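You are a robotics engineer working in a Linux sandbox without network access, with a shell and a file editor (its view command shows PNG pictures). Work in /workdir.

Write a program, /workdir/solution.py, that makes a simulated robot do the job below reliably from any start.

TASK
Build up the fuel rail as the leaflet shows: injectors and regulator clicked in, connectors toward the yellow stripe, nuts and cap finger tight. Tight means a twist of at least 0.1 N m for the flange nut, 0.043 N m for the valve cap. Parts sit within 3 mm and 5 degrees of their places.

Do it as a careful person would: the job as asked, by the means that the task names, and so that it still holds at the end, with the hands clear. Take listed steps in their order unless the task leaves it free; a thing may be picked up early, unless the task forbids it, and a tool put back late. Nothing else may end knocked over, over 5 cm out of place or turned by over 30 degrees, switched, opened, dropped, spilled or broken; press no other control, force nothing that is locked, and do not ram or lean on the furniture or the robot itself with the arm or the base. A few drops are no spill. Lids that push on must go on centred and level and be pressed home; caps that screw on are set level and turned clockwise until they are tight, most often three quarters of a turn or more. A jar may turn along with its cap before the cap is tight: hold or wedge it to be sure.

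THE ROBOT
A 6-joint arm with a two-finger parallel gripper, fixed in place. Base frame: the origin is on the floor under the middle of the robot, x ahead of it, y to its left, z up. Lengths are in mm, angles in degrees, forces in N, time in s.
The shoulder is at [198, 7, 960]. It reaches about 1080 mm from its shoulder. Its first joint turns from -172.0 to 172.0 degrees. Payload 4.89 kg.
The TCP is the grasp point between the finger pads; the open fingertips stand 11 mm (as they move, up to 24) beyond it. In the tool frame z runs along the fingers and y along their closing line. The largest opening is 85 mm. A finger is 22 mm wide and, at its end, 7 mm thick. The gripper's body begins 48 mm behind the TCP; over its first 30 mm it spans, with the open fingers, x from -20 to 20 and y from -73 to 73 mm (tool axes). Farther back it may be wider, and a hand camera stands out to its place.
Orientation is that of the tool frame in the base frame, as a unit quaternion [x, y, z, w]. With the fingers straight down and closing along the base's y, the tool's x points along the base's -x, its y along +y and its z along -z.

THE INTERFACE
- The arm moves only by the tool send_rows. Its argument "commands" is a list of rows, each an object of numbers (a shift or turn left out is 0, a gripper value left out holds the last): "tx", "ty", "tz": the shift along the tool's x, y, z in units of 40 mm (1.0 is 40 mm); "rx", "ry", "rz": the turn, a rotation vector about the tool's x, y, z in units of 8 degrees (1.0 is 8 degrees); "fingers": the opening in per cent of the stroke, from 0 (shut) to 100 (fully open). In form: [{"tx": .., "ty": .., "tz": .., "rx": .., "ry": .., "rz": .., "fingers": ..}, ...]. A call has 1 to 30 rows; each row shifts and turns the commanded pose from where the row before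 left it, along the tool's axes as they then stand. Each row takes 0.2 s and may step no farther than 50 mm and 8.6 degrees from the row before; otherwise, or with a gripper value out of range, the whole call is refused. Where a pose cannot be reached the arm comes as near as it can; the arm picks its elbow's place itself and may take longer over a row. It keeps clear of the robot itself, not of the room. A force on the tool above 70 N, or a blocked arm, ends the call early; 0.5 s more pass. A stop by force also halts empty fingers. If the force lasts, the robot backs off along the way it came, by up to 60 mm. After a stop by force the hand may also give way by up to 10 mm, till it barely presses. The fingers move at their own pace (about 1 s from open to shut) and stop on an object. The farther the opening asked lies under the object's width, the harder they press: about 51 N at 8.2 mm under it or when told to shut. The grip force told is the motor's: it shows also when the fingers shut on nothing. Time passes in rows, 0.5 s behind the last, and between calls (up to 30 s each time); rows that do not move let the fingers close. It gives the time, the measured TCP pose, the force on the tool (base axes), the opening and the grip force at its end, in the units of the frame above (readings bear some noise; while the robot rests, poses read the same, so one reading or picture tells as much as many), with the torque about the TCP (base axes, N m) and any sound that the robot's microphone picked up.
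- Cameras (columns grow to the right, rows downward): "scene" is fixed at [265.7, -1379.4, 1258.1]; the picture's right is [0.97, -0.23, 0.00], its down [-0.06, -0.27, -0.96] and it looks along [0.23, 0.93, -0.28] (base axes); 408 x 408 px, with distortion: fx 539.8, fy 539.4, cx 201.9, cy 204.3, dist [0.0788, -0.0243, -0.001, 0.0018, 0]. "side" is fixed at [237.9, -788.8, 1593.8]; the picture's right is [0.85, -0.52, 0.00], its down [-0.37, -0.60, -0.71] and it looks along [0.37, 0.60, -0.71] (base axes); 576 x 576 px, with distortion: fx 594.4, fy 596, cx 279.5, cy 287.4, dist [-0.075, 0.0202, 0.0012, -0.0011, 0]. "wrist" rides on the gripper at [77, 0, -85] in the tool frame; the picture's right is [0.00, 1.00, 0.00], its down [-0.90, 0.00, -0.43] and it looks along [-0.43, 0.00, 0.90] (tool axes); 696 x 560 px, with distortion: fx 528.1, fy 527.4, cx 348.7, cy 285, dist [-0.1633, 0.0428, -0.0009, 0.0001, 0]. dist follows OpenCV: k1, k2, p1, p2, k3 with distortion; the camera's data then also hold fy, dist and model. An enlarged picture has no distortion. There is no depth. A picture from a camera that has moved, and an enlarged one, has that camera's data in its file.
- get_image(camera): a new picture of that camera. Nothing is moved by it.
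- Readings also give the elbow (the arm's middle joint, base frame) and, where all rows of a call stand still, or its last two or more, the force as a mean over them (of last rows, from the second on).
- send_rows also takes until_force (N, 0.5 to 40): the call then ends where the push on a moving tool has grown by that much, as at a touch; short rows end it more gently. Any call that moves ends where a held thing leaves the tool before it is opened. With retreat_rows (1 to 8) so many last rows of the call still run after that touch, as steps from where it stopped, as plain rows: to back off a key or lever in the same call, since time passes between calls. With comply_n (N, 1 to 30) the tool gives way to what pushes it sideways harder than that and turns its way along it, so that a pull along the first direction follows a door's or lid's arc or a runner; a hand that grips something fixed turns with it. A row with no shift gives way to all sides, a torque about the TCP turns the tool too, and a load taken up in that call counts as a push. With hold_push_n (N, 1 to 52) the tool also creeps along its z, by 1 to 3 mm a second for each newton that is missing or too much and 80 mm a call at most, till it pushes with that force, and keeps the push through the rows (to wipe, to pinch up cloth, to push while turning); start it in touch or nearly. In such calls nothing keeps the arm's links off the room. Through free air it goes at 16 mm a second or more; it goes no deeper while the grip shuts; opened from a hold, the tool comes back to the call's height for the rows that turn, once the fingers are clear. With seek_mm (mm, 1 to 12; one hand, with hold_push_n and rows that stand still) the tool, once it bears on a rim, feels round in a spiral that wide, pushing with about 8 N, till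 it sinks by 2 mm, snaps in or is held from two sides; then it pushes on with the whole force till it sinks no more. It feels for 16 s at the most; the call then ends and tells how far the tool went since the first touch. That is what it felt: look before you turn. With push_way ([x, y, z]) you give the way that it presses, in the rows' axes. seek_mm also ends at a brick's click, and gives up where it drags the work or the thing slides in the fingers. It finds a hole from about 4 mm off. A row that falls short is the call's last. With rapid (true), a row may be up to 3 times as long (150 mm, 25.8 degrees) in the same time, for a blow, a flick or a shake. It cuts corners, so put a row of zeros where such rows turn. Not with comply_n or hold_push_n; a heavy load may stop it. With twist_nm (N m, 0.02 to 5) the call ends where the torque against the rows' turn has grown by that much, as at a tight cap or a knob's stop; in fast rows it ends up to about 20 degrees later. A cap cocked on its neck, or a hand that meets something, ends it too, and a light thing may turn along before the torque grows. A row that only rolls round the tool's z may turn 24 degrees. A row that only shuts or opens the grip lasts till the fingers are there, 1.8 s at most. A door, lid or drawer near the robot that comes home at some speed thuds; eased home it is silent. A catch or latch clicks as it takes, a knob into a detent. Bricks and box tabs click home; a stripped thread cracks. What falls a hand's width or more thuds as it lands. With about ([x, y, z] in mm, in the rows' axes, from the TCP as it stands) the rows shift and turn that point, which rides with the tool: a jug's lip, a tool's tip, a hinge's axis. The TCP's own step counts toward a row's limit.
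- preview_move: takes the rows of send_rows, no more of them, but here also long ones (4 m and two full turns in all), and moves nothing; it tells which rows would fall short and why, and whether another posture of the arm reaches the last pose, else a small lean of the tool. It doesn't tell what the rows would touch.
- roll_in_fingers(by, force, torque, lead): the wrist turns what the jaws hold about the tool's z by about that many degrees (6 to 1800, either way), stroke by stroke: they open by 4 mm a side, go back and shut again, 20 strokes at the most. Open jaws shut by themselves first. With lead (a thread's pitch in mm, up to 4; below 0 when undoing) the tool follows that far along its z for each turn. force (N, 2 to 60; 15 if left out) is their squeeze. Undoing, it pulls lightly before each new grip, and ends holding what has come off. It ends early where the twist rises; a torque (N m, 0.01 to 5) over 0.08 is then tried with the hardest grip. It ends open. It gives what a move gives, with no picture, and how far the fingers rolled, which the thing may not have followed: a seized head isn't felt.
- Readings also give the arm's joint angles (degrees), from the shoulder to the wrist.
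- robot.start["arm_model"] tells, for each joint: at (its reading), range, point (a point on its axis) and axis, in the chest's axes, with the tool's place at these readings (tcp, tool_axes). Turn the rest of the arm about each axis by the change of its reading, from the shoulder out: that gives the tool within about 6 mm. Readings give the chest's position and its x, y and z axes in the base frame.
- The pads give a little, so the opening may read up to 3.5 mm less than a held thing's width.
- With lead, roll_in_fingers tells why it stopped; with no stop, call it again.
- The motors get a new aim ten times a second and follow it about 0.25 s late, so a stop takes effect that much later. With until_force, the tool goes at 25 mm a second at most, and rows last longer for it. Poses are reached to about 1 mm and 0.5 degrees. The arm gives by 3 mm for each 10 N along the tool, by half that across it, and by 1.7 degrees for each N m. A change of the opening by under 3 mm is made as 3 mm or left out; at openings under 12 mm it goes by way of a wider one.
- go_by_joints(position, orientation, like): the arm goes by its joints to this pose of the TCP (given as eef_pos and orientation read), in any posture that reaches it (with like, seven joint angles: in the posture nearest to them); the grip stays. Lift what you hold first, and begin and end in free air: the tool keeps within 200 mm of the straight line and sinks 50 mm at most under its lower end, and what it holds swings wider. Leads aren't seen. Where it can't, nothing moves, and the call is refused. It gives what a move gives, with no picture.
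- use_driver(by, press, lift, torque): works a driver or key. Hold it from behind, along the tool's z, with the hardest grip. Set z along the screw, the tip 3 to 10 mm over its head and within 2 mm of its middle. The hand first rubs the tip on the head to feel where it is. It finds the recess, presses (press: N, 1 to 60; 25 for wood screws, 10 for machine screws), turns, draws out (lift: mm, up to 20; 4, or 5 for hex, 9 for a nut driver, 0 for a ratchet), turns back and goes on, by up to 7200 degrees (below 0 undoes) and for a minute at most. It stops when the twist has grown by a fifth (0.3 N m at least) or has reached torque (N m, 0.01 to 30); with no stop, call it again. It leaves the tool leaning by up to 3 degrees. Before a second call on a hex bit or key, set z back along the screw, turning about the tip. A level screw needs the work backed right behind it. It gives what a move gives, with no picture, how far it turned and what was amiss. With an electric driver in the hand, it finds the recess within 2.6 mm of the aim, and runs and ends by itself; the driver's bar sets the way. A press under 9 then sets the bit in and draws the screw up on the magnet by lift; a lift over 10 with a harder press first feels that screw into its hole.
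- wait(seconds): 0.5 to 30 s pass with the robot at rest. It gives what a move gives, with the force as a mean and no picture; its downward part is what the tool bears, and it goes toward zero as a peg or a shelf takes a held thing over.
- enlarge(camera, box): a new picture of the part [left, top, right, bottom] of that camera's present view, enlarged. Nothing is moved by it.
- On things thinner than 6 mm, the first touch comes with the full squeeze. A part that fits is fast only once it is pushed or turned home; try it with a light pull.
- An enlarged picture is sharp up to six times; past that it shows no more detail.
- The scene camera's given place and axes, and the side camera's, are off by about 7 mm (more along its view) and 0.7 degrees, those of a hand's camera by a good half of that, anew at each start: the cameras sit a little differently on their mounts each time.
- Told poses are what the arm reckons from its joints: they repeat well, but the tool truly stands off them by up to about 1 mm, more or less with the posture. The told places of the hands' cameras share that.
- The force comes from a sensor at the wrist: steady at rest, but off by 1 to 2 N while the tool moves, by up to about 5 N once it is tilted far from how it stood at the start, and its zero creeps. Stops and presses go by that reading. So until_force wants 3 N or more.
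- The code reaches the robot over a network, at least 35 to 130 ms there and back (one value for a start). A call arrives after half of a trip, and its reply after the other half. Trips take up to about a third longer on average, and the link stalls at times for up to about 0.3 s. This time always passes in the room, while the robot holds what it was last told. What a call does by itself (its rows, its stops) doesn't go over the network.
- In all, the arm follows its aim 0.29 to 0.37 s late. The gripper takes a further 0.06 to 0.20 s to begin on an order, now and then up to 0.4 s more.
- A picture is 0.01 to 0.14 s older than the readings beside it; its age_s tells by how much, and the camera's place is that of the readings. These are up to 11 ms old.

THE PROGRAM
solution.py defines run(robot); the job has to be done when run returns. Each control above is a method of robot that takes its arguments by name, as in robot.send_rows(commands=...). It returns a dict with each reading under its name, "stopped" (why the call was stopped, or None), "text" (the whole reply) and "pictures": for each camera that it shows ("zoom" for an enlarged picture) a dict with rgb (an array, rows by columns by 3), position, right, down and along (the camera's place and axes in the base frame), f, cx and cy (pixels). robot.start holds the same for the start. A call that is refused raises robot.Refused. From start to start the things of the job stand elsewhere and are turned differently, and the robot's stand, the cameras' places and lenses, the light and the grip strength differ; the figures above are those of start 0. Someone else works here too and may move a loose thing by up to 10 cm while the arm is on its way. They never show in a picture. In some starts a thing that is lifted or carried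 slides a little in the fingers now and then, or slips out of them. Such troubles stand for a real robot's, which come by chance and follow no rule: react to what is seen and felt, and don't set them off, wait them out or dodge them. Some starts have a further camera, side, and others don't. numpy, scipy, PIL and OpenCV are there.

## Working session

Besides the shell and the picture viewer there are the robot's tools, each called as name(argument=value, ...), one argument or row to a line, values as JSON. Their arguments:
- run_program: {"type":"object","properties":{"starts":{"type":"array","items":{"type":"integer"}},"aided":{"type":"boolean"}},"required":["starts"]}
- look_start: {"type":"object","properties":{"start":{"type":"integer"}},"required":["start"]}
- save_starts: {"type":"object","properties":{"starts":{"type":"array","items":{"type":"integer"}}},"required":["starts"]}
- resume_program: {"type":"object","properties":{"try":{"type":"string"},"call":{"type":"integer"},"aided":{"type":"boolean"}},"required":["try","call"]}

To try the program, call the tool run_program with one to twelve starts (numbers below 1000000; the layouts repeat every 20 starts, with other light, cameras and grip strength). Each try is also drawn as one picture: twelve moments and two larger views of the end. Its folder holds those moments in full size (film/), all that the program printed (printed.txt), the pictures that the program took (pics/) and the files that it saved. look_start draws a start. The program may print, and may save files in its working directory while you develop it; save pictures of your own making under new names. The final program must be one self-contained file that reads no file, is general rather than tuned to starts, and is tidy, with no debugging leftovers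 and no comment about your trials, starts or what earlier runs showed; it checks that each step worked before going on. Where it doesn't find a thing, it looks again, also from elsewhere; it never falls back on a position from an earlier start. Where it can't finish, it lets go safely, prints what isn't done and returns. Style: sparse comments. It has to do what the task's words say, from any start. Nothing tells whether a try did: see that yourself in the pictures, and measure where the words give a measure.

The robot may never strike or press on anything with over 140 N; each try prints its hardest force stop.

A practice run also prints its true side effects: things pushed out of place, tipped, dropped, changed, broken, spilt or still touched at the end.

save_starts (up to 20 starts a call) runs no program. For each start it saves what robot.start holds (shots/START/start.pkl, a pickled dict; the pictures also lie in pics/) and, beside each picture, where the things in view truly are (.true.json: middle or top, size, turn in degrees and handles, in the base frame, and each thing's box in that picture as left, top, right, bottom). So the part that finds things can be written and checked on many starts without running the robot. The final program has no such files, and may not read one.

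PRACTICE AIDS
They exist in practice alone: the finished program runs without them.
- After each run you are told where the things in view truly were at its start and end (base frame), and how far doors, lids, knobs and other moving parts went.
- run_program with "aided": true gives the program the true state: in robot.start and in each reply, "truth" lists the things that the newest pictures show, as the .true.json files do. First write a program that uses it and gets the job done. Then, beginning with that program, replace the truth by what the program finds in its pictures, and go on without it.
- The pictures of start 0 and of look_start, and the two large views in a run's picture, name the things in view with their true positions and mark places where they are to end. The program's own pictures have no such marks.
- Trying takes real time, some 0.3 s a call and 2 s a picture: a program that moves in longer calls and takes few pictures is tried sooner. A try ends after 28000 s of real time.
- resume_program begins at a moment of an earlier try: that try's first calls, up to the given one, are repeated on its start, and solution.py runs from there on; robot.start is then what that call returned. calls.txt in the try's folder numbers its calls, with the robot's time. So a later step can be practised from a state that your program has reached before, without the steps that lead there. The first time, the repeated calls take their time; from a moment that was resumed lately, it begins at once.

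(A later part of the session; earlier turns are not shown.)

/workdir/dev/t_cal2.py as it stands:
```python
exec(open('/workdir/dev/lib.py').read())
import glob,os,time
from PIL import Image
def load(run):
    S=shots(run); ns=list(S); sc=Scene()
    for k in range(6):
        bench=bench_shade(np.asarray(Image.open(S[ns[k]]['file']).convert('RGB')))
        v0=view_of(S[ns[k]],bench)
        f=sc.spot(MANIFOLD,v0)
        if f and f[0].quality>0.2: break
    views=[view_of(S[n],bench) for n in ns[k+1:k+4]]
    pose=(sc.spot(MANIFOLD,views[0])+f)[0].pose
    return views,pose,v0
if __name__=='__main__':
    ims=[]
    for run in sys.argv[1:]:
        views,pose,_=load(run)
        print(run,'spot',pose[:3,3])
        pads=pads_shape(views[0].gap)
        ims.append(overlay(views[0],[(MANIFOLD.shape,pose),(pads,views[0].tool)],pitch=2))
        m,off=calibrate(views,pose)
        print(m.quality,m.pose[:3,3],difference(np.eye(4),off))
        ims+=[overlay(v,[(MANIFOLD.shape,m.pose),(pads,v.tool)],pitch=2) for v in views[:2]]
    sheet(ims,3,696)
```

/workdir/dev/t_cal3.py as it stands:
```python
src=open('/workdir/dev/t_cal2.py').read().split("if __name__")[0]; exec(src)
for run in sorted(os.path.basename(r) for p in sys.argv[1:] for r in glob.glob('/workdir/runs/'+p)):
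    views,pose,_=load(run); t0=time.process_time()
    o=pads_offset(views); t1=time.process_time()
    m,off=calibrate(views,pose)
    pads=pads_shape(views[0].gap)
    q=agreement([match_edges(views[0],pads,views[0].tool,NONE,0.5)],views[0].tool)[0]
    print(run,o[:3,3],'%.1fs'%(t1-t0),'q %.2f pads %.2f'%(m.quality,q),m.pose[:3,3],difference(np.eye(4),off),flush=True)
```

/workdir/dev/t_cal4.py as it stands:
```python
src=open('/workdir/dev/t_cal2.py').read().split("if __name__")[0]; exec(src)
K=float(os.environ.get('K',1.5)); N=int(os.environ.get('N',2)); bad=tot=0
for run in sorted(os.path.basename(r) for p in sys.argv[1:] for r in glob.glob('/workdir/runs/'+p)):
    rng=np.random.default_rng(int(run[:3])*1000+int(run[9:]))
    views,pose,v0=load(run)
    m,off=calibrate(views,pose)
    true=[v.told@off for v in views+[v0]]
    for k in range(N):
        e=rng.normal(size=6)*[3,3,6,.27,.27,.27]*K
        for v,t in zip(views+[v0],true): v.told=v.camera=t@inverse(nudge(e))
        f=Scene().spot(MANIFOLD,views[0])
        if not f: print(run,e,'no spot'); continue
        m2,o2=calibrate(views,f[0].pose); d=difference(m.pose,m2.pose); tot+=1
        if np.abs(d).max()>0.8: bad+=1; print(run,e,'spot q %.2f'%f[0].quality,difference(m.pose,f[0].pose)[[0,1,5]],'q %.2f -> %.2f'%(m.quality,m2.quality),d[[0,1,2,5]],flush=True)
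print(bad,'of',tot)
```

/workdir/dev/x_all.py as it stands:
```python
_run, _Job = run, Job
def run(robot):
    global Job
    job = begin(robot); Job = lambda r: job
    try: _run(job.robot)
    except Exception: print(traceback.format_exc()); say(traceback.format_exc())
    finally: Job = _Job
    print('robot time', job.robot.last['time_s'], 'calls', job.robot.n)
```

```bash
cd /workdir && cat src/j_job.py
```

```text
# ---------------------------------------------------------------- handling

# The opening of the fingers for pressing on a part, and the height at which they meet it.
CROWNS = {INJECTOR: (0, 68), REGULATOR: (13, 40)}
# A thread's pitch, the turn that it takes in all, and the torque to which it is tightened.
THREADS = {NUT: (1.25, 2160, 0.2), CAP: (0.8, 1080, 0.08)}
# How far a held part is expected to be off, in shifts and turns along its own axes.
SWAY = {INJECTOR: (3, 3, 3, 4, 4, 6), REGULATOR: (3, 3, 3, 4, 4, 1), RAIL: (3, 0.7, 2, 0.2, 2, 0.7),
        NUT: (2, 2, 1, 1.5, 1.5, 3), CAP: (2, 2, 1, 1.5, 1.5, 1)}
SETBACKS = 8


class Job(Worker):
    """Takes the parts to their seats."""

    def seats(self, thing):
        """The places at which a part can be fitted."""
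        kind, manifold, rail = thing.kind, self.scene.first(MANIFOLD), self.scene.first(RAIL)
        if kind is INJECTOR:
            seats = [Seat(manifold, shift([x, 0, BOSS_TOP - INJECTOR_STUB]) @ spin(Z, -90), INJECTOR_STUB, True) for x in BORES]
        elif kind is RAIL:
            seats = [Seat(manifold, shift((POST_TOP - EAR_UNDER) * Z), STUD_TOP - POST_TOP, True)]
        else:
            host, spots, entry = {
                NUT: (manifold, [(x, y, NUT_SEAT) for x, y in STUDS], STUD_TOP - NUT_SEAT),
                REGULATOR: (rail, [(PORT_X, 0, REGULATOR_SEAT)], PORT_TOP - REGULATOR_SEAT),
                CAP: (rail, [(VALVE_X, 0, CAP_SEAT)], VALVE_TOP - CAP_SEAT)}[kind]
            seats = [Seat(host, shift(spot) @ spin(Z, yaw), entry, True) for spot, yaw in product(spots, range(0, 360, 30))]
        return self.vacant(seats, thing)

    def stands(self, thing):
        """The holes of the white block in which a part can be stood up."""
        block, holes, top, stub = {
            INJECTOR: (LARGE_BLOCK, LARGE_HOLES, LARGE_TOP, INJECTOR_STUB),
            REGULATOR: (SMALL_BLOCK, SMALL_HOLES, SMALL_TOP, REGULATOR_STUB)}.get(thing.kind, (None, (), 0, 0))
        host = self.scene.first(block)
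        return self.vacant([Seat(host, shift([x, y, top - stub]) @ spin(Z, yaw), stub)
                            for (x, y), yaw in product(holes, ROUND) if host], thing)

    def vacant(self, seats, thing):
        others = Solids.join([other.solids for other in self.scene.things if other is not thing
                              and other.kind.rests and (other.kind is thing.kind or not other.fitted)])
        points = thing.kind.shape.points[::5]
        return [seat for seat in seats if others.clearance(carry(seat.pose, points), 0, 1) > 0]

    def clearings(self, thing, lie):
        """Places on the bench at which a part that lies like this has room all round."""
        manifold, others, shape = self.scene.first(MANIFOLD), self.scene.hindrances(thing), thing.kind.shape
        base, points = self.planner.kinematics.base, shape.points[::len(shape.points) // 50]
        spots = [spot for spot in product(range(-480, 481, 60), (-115, -60, 0, 60, 120), [0])
                 if 380 < norm((carry(manifold.pose, spot) - base)[:2]) < 700 + shape.radius
                 and norm((carry(manifold.pose, spot) - thing.middle)[:2]) > 30]
        seats = [Seat(manifold, shift(spot) @ spin(Z, yaw) @ lie) for spot, yaw in product(spots, range(0, 360, 30))]
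        outlines = (carry(seat.place, points).T for seat in seats)
        edges = [np.min(np.minimum(y - WORK_FRONT, WORK_SIDE - abs(x))) for x, y, _ in outlines]
        rooms = [others.clearance(carry(seat.pose, points), 0, 70) for seat in seats]
        for least, inland in ((70, 110), (70, 35), (45, 35), (20, 35)):
            yield [seat for seat, room, edge in zip(seats, rooms, edges) if room >= least and edge > inland]

    def goals(self, thing, aside, upright):
        """Sets of seats for a part's next move, the best first, each with the lean that the tool may have there."""
        kind, roll = thing.kind, attitude(thing.pose)[1]
        if not aside:
            yield self.seats(thing), 1
            if not thing.seat:
                yield self.stands(thing), 62
        rests = [(tilt, roll - wrap(roll - rest, kind.period) if kind.period else roll) for tilt, rest in kind.rests]
        if kind is INJECTOR:
            rests.append((92, roll))
        for tilt, roll in rests:
            clearings = self.clearings(thing, lying(tilt, roll, kind.shape)) if tilt < upright - 10 else ()
            for drop, seats in product((0, 5, 10) if kind in THREADS else (0,), clearings):
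                yield [Seat(seat.host, shift(drop * Z) @ seat.place) for seat in seats], 62

    def moves(self, thing, aside=False, upright=360):
        """A part's possible moves, the best first; those to the bench leave it more upright than this tilt."""
        return self.planner.transfers(self.arm.aim, thing, self.goals(thing, aside, upright))

    def plan(self, thing, aside=False):
        """The next move of a part on its way to being fitted, or out of the way; if possible one that leads further."""
        first = None
        for transfer in islice(self.moves(thing, aside), 0, 60, 5):
            there = Thing(thing.kind, self.scene.grounded(thing.kind, transfer.seat.pose))
            if aside or transfer.seat.entry or any(self.moves(there, upright=attitude(there.pose)[0])):
                return transfer
            first = first or transfer
        return first

    def approach(self, thing, aside):
        """Brings the hand before a part and measures it from there; gives its next move."""
        seen, steady = None, False
        for _ in range(6):
            transfer = self.plan(thing, aside)
            if (thing.vague and not (transfer and transfer.seat.entry)
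                    and self.face(thing.middle, thing.kind.close, unlike=[view.eye for view in thing.views], without=thing)):
                self.locate(thing)
                continue
            if not transfer:
                raise Trouble(f'there is no room to take the {thing.kind.name}')
            ready = thing.pose @ transfer.grasp.tool @ shift(-STAND_OFF * Z)
            change = np.inf if seen is None else np.abs(difference(seen, ready)).max()
            self.arm.grip(transfer.opening)
            if change > 8 and not self.reach(ready):
                thing.tried += (transfer.grasp,)
                continue
            if change < 20 or steady:
                return transfer
            before = thing.middle
            self.locate(thing)
            seen, steady = self.arm.pose, seen is not None and norm(thing.middle - before) < 3
        raise Trouble(f'the hand does not get to the {thing.kind.name}')

    def pick(self, transfer):
        arm, thing, grasp = self.arm, transfer.thing, transfer.grasp
        tool = thing.pose @ grasp.tool
        rise, thing.seat = LIFT + (thing.seat.entry if thing.seat else 0), None
        thing.tried += (grasp,)
        arm.slide(tool @ shift(-50 * Z))
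        there = arm.slide(tool, until_force=8) or difference(arm.pose, tool)[2] < 2
        if there:
            arm.grip(0)
        if not there or abs(arm.gap - grasp.width) > 5:
            arm.grip(transfer.opening)
            arm.slide(tool @ shift(-STAND_OFF * Z))
            thing.seen_from, self.missed = np.inf, thing.middle
            raise Trouble(f'the {thing.kind.name} is not where the fingers sought it')
        self.held, self.hold = thing, inverse(arm.pose) @ thing.pose
        arm.slide(shift(rise * Z) @ arm.aim)
        self.check_hold()

    def measure_hold(self, view):
        """Measures how the part sits in the fingers."""
        thing, tool = self.held, self.arm.pose
        kind, pose = thing.kind, tool @ self.hold
        squared = kind is INJECTOR and abs(self.hold[1, 0]) > 0.998  # a pad lies flat on its connector
        sway = (*SWAY[kind][:5], 0.6) if squared else SWAY[kind]
        found = [self.scene.settle(kind, pose, [view], thing, 3, sway)]
        if found[0].quality < 0.5:
            moves = [shift(step * axis) for axis in (X, Z) for step in (-10, -5, 5, 10)]
            moves += [spin(Y, turn) for turn in (-25, -12, 12, 25)]
            pivot = tool @ shift((fingertip(self.arm.gap) - 8) * Z)
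            found += [self.scene.settle(kind, pivot @ move @ inverse(pivot) @ pose, [view], thing, 3, sway) for move in moves]
        best = max(found, key=lambda t: t.merit)
        if best.quality < 0.25:
            raise Trouble(f'the {kind.name} has moved in the fingers')
        self.hold = inverse(tool) @ turned_like(kind, best.pose, pose)

    def measure_host(self, host, views):
        found = self.scene.settle(host.kind, host.pose, views, host, 3, (2, 2, 0.7, 0.01, 0.01, 1))
        if found.quality > 0.3:
            host.pose = found.pose
            self.scene.level = self.scene.first(MANIFOLD).pose[2, 3]

    def offer(self, seat):
        """Holds the part just above its seat; gives the tool's pose at which it is seated."""
        arm, thing, shape = self.arm, self.held, self.held.kind.shape
        for _ in range(3):
            before = self.hold
            self.go(shift((seat.entry + HOVER) * Z) @ seat.pose @ inverse(self.hold))
            self.check_hold()
            close = self.look(np.vstack([ball(carry(arm.pose @ self.hold, shape.middle), shape.radius + 6),
                                         ball(carry(seat.pose, seat.entry * Z), 12)]))
            self.measure_hold(close)
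            thing.pose = arm.pose @ self.hold
            if np.abs(difference(before, self.hold)).max() < 4:
                break
        if seat.entry:
            self.measure_host(seat.host, [close, self.look()])
        goal = seat.pose @ inverse(self.hold)
        deepest = goal if seat.final else shift(4 * Z) @ goal
        if self.planner.room(deepest, hand_shape(round(arm.gap)).points, self.scene.obstacles(thing), forearm=50) < -1.5:
            raise Trouble(f'the {thing.kind.name} sits badly in the fingers')
        arm.slide(shift((seat.entry + 10) * Z) @ goal)
        arm.creep(shift((seat.entry + 3) * Z) @ goal)
        arm.tare = min(arm.force[2], 6)
        self.check_hold()
        return goal

    def insert(self, seat):
        """Brings the part into its seat, feeling for the way in if need be; gives the tool's pose at which it is seated."""
        arm, kind = self.arm, self.held.kind
        gentle = seat.final and kind in THREADS
        short = THREADS[kind][0] * THREADS[kind][1] / 360 + 1 if gentle else 5 if kind is RAIL or not seat.final else 3
        for _ in range(3):
            goal = self.offer(seat)
            arm.slide(shift(-3 * Z) @ goal, until_force=5 if gentle else 8)
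            if gentle or seat.entry and arm.pose[2, 3] > goal[2, 3] + short:
                arm.push(6 if gentle else 12)
            if seat.entry and arm.pose[2, 3] > goal[2, 3] + short:
                arm.push(6 if gentle else 12, seek_mm=3)
            self.check_hold()
            if arm.pose[2, 3] < goal[2, 3] + short + 1 or not seat.entry:
                return goal
            arm.ease()
            arm.slide(shift((seat.entry + HOVER) * Z) @ goal)
        raise Trouble(f'the {kind.name} does not go in')

    def leave(self, seat, release):
        arm, thing = self.arm, self.held
        arm.ease()
        thing.pose, thing.seat, thing.tried, thing.views = seat.pose, seat if seat.entry else None, (), ()
        if not seat.entry:
            thing.pose, thing.seen_from = self.scene.grounded(thing.kind, thing.pose), np.inf
        arm.grip(release)
        self.held = None
        if thing.kind is RAIL and abs(arm.aim[2, 1]) > 0.7:  # drawn out level, the upper finger tips it toward the hand
            arm.slide(shift(-20 * heading(bearing(arm.aim[:3, 2]))) @ arm.aim, 5, until_force=12)
        arm.slide(arm.aim @ shift(-STAND_OFF * Z))

    def press(self, thing, force):
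        """Presses on a part's top with the fingertips."""
        arm, (gap, top) = self.arm, CROWNS[thing.kind]
        tool = pointing(-Z, arm.aim[:3, 0], carry(thing.pose, (top + fingertip(gap)) * Z))
        arm.grip(gap)
        self.go(shift(15 * Z) @ tool)
        arm.slide(shift(-4 * Z) @ tool, until_force=8)
        arm.push(force, 14)
        arm.ease()
        arm.slide(shift(30 * Z) @ tool)

    def click_in(self, transfer, before):
        arm, thing = self.arm, transfer.thing
        if arm.clicks == before:
            arm.push(0.55 * arm.squeeze, 10)
        self.leave(transfer.seat, transfer.release)
        self.verify(thing)
        for force in (40, 47, 52, 52):
            if arm.clicks == before:
                self.press(thing, force)
        if arm.clicks == before:
            thing.seat = None
            raise Trouble(f'the {thing.kind.name} does not click in')

    def screw_on(self, transfer, goal):
        arm, thing, seat = self.arm, transfer.thing, transfer.seat
        pitch, whole, torque = THREADS[thing.kind]
        depth = -(goal[2, 3] - seat.pose[2, 3])
        turned, tight = 0, 0

        def centre():
            left = pitch * max(whole - turned, 0) / 360
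            arm.slide(pointing(-Z, arm.pose[:3, 0], seat.pose[:3, 3] + (left + 0.5 - depth) * Z))

        if lean_of(goal) > 2.5 or norm((goal - seat.pose)[:2, 3]) > 2:
            arm.ease()
            arm.grip(transfer.grasp.width + 8)
            depth = -transfer.grasp.tool[2, 3]
            centre()
        while tight < 2 and turned < whole + 1500:
            step = arm.roll(360, pitch, torque)
            turned += step
            if arm.gap < transfer.grasp.width - 4:
                self.leave(seat, transfer.release)
                self.lose(thing, thing.middle, 'has come off')
            tight = (tight if step < 45 else 0) + 1 if 'torque asked' in (arm.stopped or '') else 0
            if step < 1 and not tight:
                break
            centre()
        if tight and turned < 0.6 * whole:
            arm.roll(-turned - 360, pitch, 2 * torque)
            arm.grip(0)
            self.hold = inverse(arm.pose) @ shift((arm.pose[2, 3] + depth - seat.pose[2, 3]) * Z) @ seat.pose
            raise Trouble(f'the {thing.kind.name} binds on its thread')
        self.leave(seat, transfer.release)
        self.verify(thing)
        if not tight:
            thing.seat = None
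            raise Trouble(f'the {thing.kind.name} does not get tight')

    def verify(self, thing):
        """Looks, if need be also from elsewhere, whether a part is in its seat."""
        kind, eyes = thing.kind, []
        for _ in range(3):
            view = self.look_at(thing.middle, kind.shape.radius + 8)
            found = max((self.scene.settle(kind, thing.pose @ spin(Z, roll), [view], thing, 2, (1, 1, 3, 1.5, 1.5, 10))
                         for roll in ((0, 20, 40) if kind is NUT else (0,))), key=lambda t: t.merit)
            distance, turn = apart(kind, thing.pose, found.pose)
            if found.quality > 0.3 and distance < 3 and (turn < 3.8 or kind is NUT):
                return found
            eyes.append(view.eye)
            self.face(thing.middle, 150 + 1.5 * kind.shape.radius, unlike=eyes, without=thing)
        thing.seat, thing.seen_from = None, np.inf
        raise Trouble(f'the {kind.name} is not in its seat')

    def move_on(self, thing, aside=False):
        """Takes a part one step further on its way."""
        transfer = self.approach(thing, aside)
        self.pick(transfer)
        seat, clicks = transfer.seat, self.arm.clicks
        goal = self.insert(seat)
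        if not seat.final:
            self.leave(seat, transfer.release)
        elif thing.kind in THREADS:
            self.screw_on(transfer, goal)
        elif thing.kind is RAIL:
            self.arm.push(20)
            self.leave(seat, transfer.release)
            self.verify(thing)
        else:
            self.click_in(transfer, clicks)
        thing.fitted = seat.final

    def put_down(self):
        """Sets what the hand holds on a free spot of the bench, as it hangs in the fingers."""
        arm, thing = self.arm, self.held
        arm.ease()
        stuck = not arm.slide(shift(LIFT * Z) @ arm.aim, until_force=30) and arm.force[2] < -10
        self.check_hold()
        thing.pose, thing.seen_from = arm.pose @ self.hold, np.inf
        release, lie = arm.gap + 10, frame(thing.pose[:3, :3]) @ shift(-thing.kind.shape.middle)
        lie = shift((25 - foot(thing.kind, lie)) * Z) @ lie
        hand, obstacles = hand_shape(round(release)).points, self.scene.obstacles(thing)
        tools = (tool for seats in self.clearings(thing, lie) for tool in
                 sorted((seat.pose @ inverse(self.hold) for seat in seats), key=lambda tool: self.planner.travel(arm.aim, tool)))
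        tool = None if stuck else next((tool for tool in tools if self.planner.room(tool, hand, obstacles) > 12), None)
        if tool is not None:
            self.go(tool)
            arm.slide(shift(-45 * Z) @ tool, until_force=5)
            self.check_hold()
        self.leave(Seat(thing, inverse(thing.pose) @ arm.pose @ self.hold), release)

    def advance(self, kind):
        """Moves a part of this kind a step on, or something that is in its way."""
        scene = self.scene
        if self.held:
            self.put_down()
        if self.missed is not None or not scene.loose(kind):
            self.search(WANTED, self.missed)
        things = sorted(scene.loose(kind), key=lambda t: (len(t.tried), not t.seat, norm(t.middle - self.arm.pose[:3, 3])))
        if not things:
            raise Trouble(f'no loose {kind.name} is to be seen')
        choice = None
        for thing in things:
            transfer = self.plan(thing)
            if transfer and (transfer.seat.entry or not choice):
                choice = thing
            if transfer and transfer.seat.entry:
                break
        choice = choice or next((thing for thing in things if thing.vague), None)
        if choice:
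            return self.move_on(choice)
        bores = carry(scene.first(MANIFOLD).pose, [(x, 0, 50) for x in BORES])
        spots = np.vstack([carry(things[0].pose, kind.shape.points), bores])
        gaps = {other: other.solids.clearance(spots, 0, 100) for other in scene.things
                if other.kind.rests and not other.fitted and other is not things[0]}
        for other in sorted(gaps, key=gaps.get):
            if gaps[other] < 60 and self.plan(other, aside=True):
                return self.move_on(other, aside=True)
        things[0].seen_from = np.inf
        raise Trouble(f'there is no room to take the {kind.name}')

    def left(self, kind):
        return NEEDED[kind] - sum(thing.kind is kind and thing.fitted for thing in self.scene.things)

    def fit(self, kind):
        """Fits all parts of a kind, and starts over with a part when a step goes wrong."""
        setbacks = 0
        for _ in range(6 * NEEDED[kind] + 3 * SETBACKS):
            left = self.left(kind)
            if not left:
                return
            try:
                self.advance(kind)
            except (Trouble, self.robot.Refused) as trouble:
                print(f'Setback: {trouble}.')
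                setbacks += 1
                if setbacks > SETBACKS:
                    raise
            if self.left(kind) < left:
                setbacks = 0
        raise Trouble(f'the {kind.name} gets no nearer to its seat')

    def stand_back(self):
        if self.held:
            self.put_down()
        self.go(self.planner.raised(self.arm.aim, self.scene.level + 330))
        self.arm.grip(OPEN)


def run(robot):
    job = Job(robot)
    try:
        job.survey()
        for kind in NEEDED:
            job.fit(kind)
    except (Trouble, robot.Refused) as trouble:
        print(f'Stopped: {trouble}.')
    try:
        job.stand_back()
    except (Trouble, robot.Refused) as trouble:
        print(f'Could not stand back: {trouble}.')
    undone = [f'{job.left(kind)} x {kind.name}' for kind in NEEDED if job.left(kind)]
    print('Not fitted: ' + ', '.join(undone) if undone else 'The fuel rail is built up.')
```

```bash
cd /workdir && cat runs/031_start70/printed.txt; grep -n "does not go in" -B22 -A14 runs/031_start70/log.txt | cut -c1-200
```

```text
Setback: the injector is not in the fingers.
Setback: the injector is not in the fingers.
Setback: the injector is not in the fingers.
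Setback: the regulator is not in the fingers.
Setback: the regulator is not in the fingers.
Setback: the regulator is not in the fingers.
Setback: the regulator is not in the fingers.
Setback: the valve cap does not go in.
The fuel rail is built up.
robot time 1575.9 calls 578
677-524 1387.4 wait seconds=1.0 -> [559.5, 54.1, 902.3] F [-0.1, 0.4, -0.3] gap 15.7 51.9  | 
678-525 1388.5 rows commands=2 -> [560.3, 53.2, 917.5] F [0.7, 0.0, -0.7] gap 15.7 51.6  | 
679-  hold 526 q 0.49 shift [ 0.42 -0.02  0.16] foot [ 0.47 -0.03  0.15] turn [ 0.04  0.42 -0.  ]
680-  host 527 rail q 0.59 [ 0.1  -0.1   0.33 -0.    0.   -0.04] z 834.67
681-528 1390.7 rows commands=2 -> [560.5, 53.2, 913.9] F [0.5, 0.1, 0.0] gap 15.7 51.5  | 
682-529 1392.0 rows commands=3 -> [560.3, 53.2, 906.6] F [0.5, 0.2, -0.3] gap 15.7 51.7  | 
683-  above [0.15 0.49 9.42] lean 0.9
684-530 1393.0 rows commands=2 until_force=5 -> [560.2, 53.3, 906.1] F [0.2, 0.1, 0.4] gap 15.7 51.9 STOP | stopped in row 1: touch
685-531 1395.3 rows commands=8 hold_push_n=6 -> [559.9, 53.5, 905.8] F [-3.4, 4.0, 5.6] gap 15.7 51.7  | 
686-532 1400.0 rows commands=8 hold_push_n=6 seek_mm=3 -> [559.2, 54.4, 902.5] F [0.9, 0.5, 1.0] gap 15.7 51.4 STOP | the tool went since the first touch: [-0.5, 0.9, -3.4] stopped in row 8: it sank a
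687-533 1401.5 wait seconds=1.0 -> [559.2, 54.4, 902.5] F [0.8, -0.5, 0.1] gap 15.7 51.9  | 
688-534 1402.6 rows commands=2 -> [560.0, 52.5, 918.5] F [0.3, 0.0, -0.5] gap 15.7 52.1  | 
689-  hold 535 q 0.52 shift [ 0.02 -0.07  0.22] foot [ 0.11 -0.1   0.22] turn [ 0.17  0.6  -0.  ]
690-  host 536 rail q 0.55 [-0.14 -0.05 -0.11 -0.    0.   -0.03] z 834.56
691-537 1404.1 rows commands=2 -> [559.9, 52.4, 913.7] F [0.1, -0.3, 0.3] gap 15.7 51.6  | 
692-538 1405.4 rows commands=3 -> [559.9, 52.4, 907.7] F [0.8, -0.3, -0.3] gap 15.7 52.0  | 
693-  above [-0.21 -0.59 10.38] lean 1.5
694-539 1406.4 rows commands=2 until_force=5 -> [559.8, 52.9, 906.8] F [0.2, 0.6, 0.5] gap 15.7 52.1 STOP | stopped in row 1: touch
695-540 1408.6 rows commands=8 hold_push_n=6 -> [560.1, 53.6, 906.2] F [-2.7, 2.4, 4.9] gap 15.7 51.6  | 
696-541 1413.2 rows commands=8 hold_push_n=6 seek_mm=3 -> [559.2, 54.4, 902.6] F [0.8, 0.5, -0.1] gap 15.7 52.0 STOP | the tool went since the first touch: [-0.7, 0.6, -3.4] stopped in row 8: it sank 
697-542 1414.8 wait seconds=1.0 -> [559.2, 54.4, 902.6] F [0.8, 0.1, -0.1] gap 15.7 51.5  | 
698-543 1415.8 rows commands=2 -> [560.2, 53.1, 919.1] F [0.2, -0.3, -0.2] gap 15.7 51.6  | 
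699:#! Trouble the valve cap does not go in
700-## checkpoint 543
701-544 1418.3 rows commands=3 until_force=30 -> [560.0, 53.3, 957.9] F [0.3, -0.2, -0.8] gap 15.7 51.4  | 
702-545 1423.4 rows commands=19 -> [499.0, -371.8, 788.3] F [0.0, -0.2, 0.0] gap 15.7 51.0  | 
703-546 1425.3 rows commands=4 until_force=5 -> [499.2, -372.0, 765.2] F [0.6, 0.3, 0.8] gap 15.7 51.6 STOP | stopped in row 3: touch
704-547 1426.9 wait seconds=1.0 -> [499.2, -372.0, 765.3] F [0.4, 0.0, 0.0] gap 15.7 52.3  | 
705-548 1428.0 rows commands=[25.7] -> [499.2, -372.0, 765.3] F [0.4, -0.1, 0.0] gap 25.6 0.1  | 
706-549 1429.6 rows commands=5 -> [499.5, -369.9, 835.4] F [0.4, 0.0, -0.4] gap 25.6 0.1  | 
707-  plan valve cap w 15.7 at [-0.    0.   28.46] leans 0 0 open 29.7 29.7 rail [-125.     0.    38.3] 0.1s
708-  plan valve cap w 15.7 at [-0.    0.   28.46] leans 0 0 open 29.7 29.7 rail [-125.     0.    38.3] 0.1s
709-550 1430.9 rows commands=[29.7] -> [499.5, -369.8, 835.3] F [0.5, 0.0, -0.4] gap 29.5 0.0  | 
710-551 1432.4 rows commands=4 -> [499.7, -369.7, 837.4] F [0.3, 0.1, -0.9] gap 29.5 0.0  | 
711-  locate 552 valve cap q 0.72 moved [-0.67 -1.93 -0.06] [0.28 0.37 0.  ] foot 738.6 tilt 0.0 0.5s
712-  plan valve cap w 15.7 at [-0.    0.   28.46] leans 0 0 open 29.7 29.7 rail [-125.     0.    38.3] 0.1s
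713-553 1434.4 rows commands=3 -> [499.4, -372.0, 817.6] F [0.2, 0.1, -0.4] gap 29.5 0.0  | 
```

```bash
cd /workdir && sed -n 655,677p runs/031_start70/log.txt | cut -c1-260; sed -n 713,750p runs/031_start70/log.txt | cut -c1-260; grep -n "^532\|^541" runs/031_start70/log.txt; cat src/g_arm.py; grep -c seek_mm runs/0{24,28,29,31}*/log.txt | grep -v ":0"
```

```text
  plan valve cap w 15.7 at [-0.    0.   28.46] leans 0 0 open 29.7 29.7 rail [-125.     0.    38.3] 0.1s
  plan valve cap w 15.7 at [-0.    0.   28.46] leans 0 0 open 29.7 29.7 rail [-125.     0.    38.3] 0.1s
506 1356.4 rows commands=[29.7] -> [559.4, -196.1, 964.6] F [0.1, -0.1, -0.2] gap 29.5 0.0  | 
507 1358.9 rows commands=9 -> [448.1, -264.4, 833.9] F [0.2, -0.4, 0.0] gap 29.5 0.1  | 
508 1360.0 rows commands=2 -> [448.8, -265.5, 835.8] F [0.4, -0.2, -0.3] gap 29.5 0.1  | 
  locate 509 valve cap q 0.64 moved [-0.22 -0.27  1.13] [ 0.  0. -0.] foot 738.6 tilt 0.0 0.5s
  plan valve cap w 15.7 at [-0.    0.   28.46] leans 0 0 open 29.7 29.7 rail [-125.     0.    38.3] 0.1s
510 1361.7 rows commands=2 -> [448.7, -265.6, 817.0] F [0.1, -0.2, 0.0] gap 29.5 0.1  | 
511 1364.6 rows commands=4 until_force=8 -> [448.7, -265.6, 767.1] F [0.0, 0.2, -0.2] gap 29.5 0.1  | 
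512 1366.1 rows commands=[0.0] -> [448.7, -265.6, 767.1] F [-0.3, 0.0, 0.1] gap 16.0 51.6  | 
513 1367.3 rows commands=3 -> [448.5, -265.3, 807.0] F [0.1, 0.2, -0.5] gap 16.0 51.8  | 
514 1371.1 rows commands=15 -> [560.0, 54.0, 921.3] F [0.2, 0.1, -0.3] gap 15.7 52.1  | 
  hold 515 q 0.53 shift [ 1.75  0.3  -4.49] foot [ 1.8   0.3  -4.49] turn [0.01 0.39 0.  ]
516 1372.9 rows commands=2 -> [560.8, 51.8, 916.9] F [0.3, -0.2, -0.1] gap 15.7 51.4  | 
  hold 517 q 0.51 shift [-0.18 -0.05 -0.01] foot [-0.15 -0.04 -0.01] turn [-0.05  0.25  0.  ]
  host 518 rail q 0.56 [-0.19  0.54  0.06 -0.    0.   -0.12] z 834.34
519 1374.5 rows commands=2 -> [560.9, 53.0, 912.8] F [0.1, -0.4, 0.0] gap 15.7 52.0  | 
520 1375.8 rows commands=3 -> [561.4, 52.7, 907.0] F [0.9, -0.3, 1.3] gap 15.7 52.4  | 
  above [ 1.39 -0.36 10.32] lean 0.5
521 1376.8 rows commands=2 until_force=5 -> [561.2, 52.7, 907.0] F [0.6, 0.1, 0.9] gap 15.7 51.8 STOP | stopped in row 1: touch
522 1379.1 rows commands=8 hold_push_n=6 -> [561.5, 52.6, 906.9] F [0.1, 0.0, 5.1] gap 15.7 51.9  | 
523 1385.8 rows commands=8 hold_push_n=6 seek_mm=3 -> [559.5, 54.1, 902.3] F [-0.2, 0.7, 0.2] gap 15.7 52.2 STOP | the tool went since the first touch: [-1.9, 1.6, -4.7] stopped in row 8: it sank and bears again, or is held from two sides; the commanded pose i
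524 1387.4 wait seconds=1.0 -> [559.5, 54.1, 902.3] F [-0.1, 0.4, -0.3] gap 15.7 51.9  | 
553 1434.4 rows commands=3 -> [499.4, -372.0, 817.6] F [0.2, 0.1, -0.4] gap 29.5 0.0  | 
554 1437.2 rows commands=4 until_force=8 -> [499.5, -371.6, 767.1] F [0.3, -0.2, 0.3] gap 29.5 0.2  | 
555 1438.7 rows commands=[0.0] -> [499.5, -371.6, 767.1] F [0.3, 0.1, 0.3] gap 16.0 52.1  | 
556 1440.0 rows commands=3 -> [499.6, -371.7, 807.0] F [0.2, 0.0, -0.3] gap 16.0 52.0  | 
557 1444.9 rows commands=20 -> [560.4, 54.8, 923.8] F [0.1, -0.2, -0.3] gap 16.0 52.0  | 
  hold 558 q 0.58 shift [ 0.05 -0.18 -0.02] foot [ 0.03 -0.16 -0.03] turn [-0.12 -0.2  -0.  ]
  host 559 rail q 0.66 [ 0.02 -0.49  0.24 -0.    0.   -0.35] z 834.80
560 1446.5 rows commands=2 -> [560.5, 54.8, 919.9] F [0.3, 0.0, 0.1] gap 16.0 51.7  | 
561 1447.8 rows commands=3 -> [560.3, 54.6, 913.6] F [0.6, -0.1, 0.1] gap 16.0 52.2  | 
  above [ 1.31 -0.48 12.01] lean 0.3
562 1449.0 rows commands=2 until_force=5 -> [559.8, 55.2, 906.2] F [-1.4, 0.3, -0.8] gap 16.0 51.9 STOP | stopped in row 1: touch
563 1451.3 rows commands=8 hold_push_n=6 -> [559.8, 55.0, 904.3] F [-5.2, 0.8, 7.8] gap 16.0 51.4  | 
  left [ 0.81 -0.08  2.71]
564 1479.6 roll_in_fingers by=360 force=20 torque=0.08 lead=0.8 -> [559.1, 54.9, 903.6] F [0.7, -0.2, -0.4] gap 24.5 0.1  | fingers rolled: 360.0 strokes: 4
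565 1480.7 rows commands=2 -> [559.3, 55.3, 903.8] F [0.3, 0.3, 0.3] gap 24.5 0.0  | 
566 1510.3 roll_in_fingers by=360 force=20 torque=0.08 lead=0.8 -> [559.4, 55.2, 903.2] F [0.1, 0.1, -0.5] gap 24.5 0.2  | fingers rolled: 360.0 strokes: 4
567 1511.4 rows commands=2 -> [559.4, 55.0, 903.2] F [0.4, 0.2, -0.3] gap 24.5 0.1  | 
568 1540.9 roll_in_fingers by=360 force=20 torque=0.08 lead=0.8 -> [559.3, 55.2, 902.1] F [0.2, 0.1, -0.7] gap 24.5 0.0  | fingers rolled: 360.0 strokes: 4
569 1542.0 rows commands=2 -> [559.3, 55.1, 902.1] F [0.0, -0.1, -0.5] gap 24.5 0.0  | 
570 1555.2 roll_in_fingers by=360 force=20 torque=0.08 lead=0.8 -> [559.2, 55.0, 902.2] F [0.3, -0.2, -0.2] gap 24.5 0.1 STOP | fingers rolled: 1.0 strokes: 2 stopped: the twist at the wrist rose to the torque asked for
571 1556.3 rows commands=2 -> [559.3, 55.0, 902.2] F [0.3, -0.3, -0.3] gap 24.5 0.1  | 
572 1568.6 roll_in_fingers by=360 force=20 torque=0.08 lead=0.8 -> [559.2, 55.0, 902.3] F [0.6, 0.0, -0.5] gap 24.5 0.0 STOP | fingers rolled: 1.0 strokes: 2 stopped: the twist at the wrist rose to the torque asked for
573 1569.7 rows commands=2 -> [559.2, 55.0, 902.3] F [0.6, -0.1, -0.7] gap 24.5 0.0  | 
574 1570.8 rows commands=[29.7] -> [559.2, 55.0, 902.3] F [0.6, 0.1, -0.6] gap 29.5 0.1  | 
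575 1572.4 rows commands=5 -> [559.2, 55.0, 971.9] F [0.5, -0.3, -0.9] gap 29.5 0.0  | 
  verify 576 valve cap q 0.88 [-0.23  0.18 -0.02 -0.22  0.15 -0.  ]
577 1574.0 rows commands=4 -> [558.8, 55.3, 1068.5] F [0.2, 0.4, -0.9] gap 29.5 0.0  | 
578 1575.9 rows commands=[85.2] -> [558.8, 55.3, 1068.4] F [0.4, 0.2, -0.9] gap 85.1 0.0  | 
686:532 1400.0 rows commands=8 hold_push_n=6 seek_mm=3 -> [559.2, 54.4, 902.5] F [0.9, 0.5, 1.0] gap 15.7 51.4 STOP | the tool went since the first touch: [-0.5, 0.9, -3.4] stopped in row 8: it sank and bears again, or is held from two sides; the commanded pose is now the measured one
696:541 1413.2 rows commands=8 hold_push_n=6 seek_mm=3 -> [559.2, 54.4, 902.6] F [0.8, 0.5, -0.1] gap 15.7 52.0 STOP | the tool went since the first touch: [-0.7, 0.6, -3.4] stopped in row 8: it sank and bears again, or is held from two sides; the commanded pose is now the measured one
# ---------------------------------------------------------------- moves

ROW, ROW_UNITS = ('tx', 'ty', 'tz', 'rx', 'ry', 'rz'), np.array([40, 40, 40, 8, 8, 8])
GIVE = 0.3  # mm for each newton along the tool


class Arm:
    """Sends the moves and keeps the last readings."""

    def __init__(self, robot):
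        self.robot, self.clicks = robot, 0
        self.tare = 0.0  # the upward force that is read when nothing is touched
        self.read(robot.start)

    def read(self, reply, aim=None):
        self.pose = frame(Rotation.from_quat(reply['orientation']).as_matrix(), reply['eef_pos'])
        self.gap, self.squeeze, self.force = reply['finger_gap'], reply['grasp_force'], np.array(reply['force'])
        self.stopped = reply.get('stopped')
        heard = [line for line in reply.get('text', '').splitlines() if line.startswith('heard')]
        self.clicks += sum(line.count('snap') + line.count('click') for line in heard)
        there = aim is not None and not self.stopped and np.all(np.abs(difference(aim, self.pose)) < [2, 2, 2, 1, 1, 1])
        self.aim = aim if there else self.pose
        return there

    def follow(self, poses, rest=1, **options):
        """Goes through the poses, with a row for each; tells whether it got to their end."""
        poses = poses + poses[-1:] * rest
        for first in range(0, len(poses), 30):
            part = poses[first:first + 30]
            rows = [dict(zip(ROW, (difference(a, b) / ROW_UNITS).tolist())) for a, b in zip([self.aim] + part, part)]
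            if not self.read(self.robot.send_rows(commands=rows, **options), part[-1]):
                return False
        return True

    def slide(self, pose, step=20.0, **options):
        return self.follow(straight(self.aim, pose, step), **options)

    def creep(self, pose):
        """Goes slowly, which leaves no error across the way but a steady one; the next move makes that good."""
        if self.slide(pose, 4):
            self.aim = frame(self.aim[:3, :3], self.pose[:3, 3])

    def grip(self, gap):
        if abs(gap - self.gap) > 1.5:
            self.read(self.robot.send_rows(commands=[{'fingers': float(np.clip(100 * gap / OPEN, 0, 100))}]), self.aim)

    def wait(self):
        self.read(self.robot.wait(seconds=1.0), self.aim)

    def push(self, force, rows=8, **options):
        """Pushes straight down for a while."""
        way = (-self.pose[2, :3]).tolist()
        self.read(self.robot.send_rows(commands=[{}] * rows, hold_push_n=force, push_way=way, **options))

    def ease(self):
        """Takes the push off without moving."""
        for _ in range(3):
            if self.force[2] > self.tare + 3:
                self.aim = self.pose
                self.slide(shift(GIVE * (self.force[2] - self.tare) * Z) @ self.pose)

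    def roll(self, angle, pitch, torque):
        """Turns a screw stroke by stroke; tells how far the fingers rolled."""
        reply = self.robot.roll_in_fingers(by=angle, force=20, torque=torque, lead=pitch if angle > 0 else -pitch)
        self.read(reply)
        return abs(reply['fingers rolled'])
runs/024_start32/log.txt:1
runs/024_start35/log.txt:1
runs/028_start45/log.txt:1
runs/028_start54/log.txt:1
runs/029_start53/log.txt:2
runs/029_start57/log.txt:2
runs/031_start68/log.txt:1
runs/031_start70/log.txt:3
```

```bash
cd /workdir && cat dev/build.sh && dev/build.sh dev/x_all.py && wc -l solution.py
```

```text
#!/bin/bash
# build.sh [dev script [state.pkl]]  -> solution.py
cd /workdir
python3 - "$@" <<'Q'
import sys,glob,base64
parts=[open(f).read().strip('\n') for f in sorted(glob.glob('src/*.py'))]
if len(sys.argv)>1:
    st=base64.b64encode(open(sys.argv[2],'rb').read()) if len(sys.argv)>2 else None
    parts+=[open('dev/hook.py').read().strip('\n'),f'STATE = {st!r}',open(sys.argv[1]).read().strip('\n')]
open('solution.py','w').write('\n\n\n'.join(parts)+'\n')
Q
python3 -c "import ast;ast.parse(open('/workdir/solution.py').read())"
2153 solution.py
```

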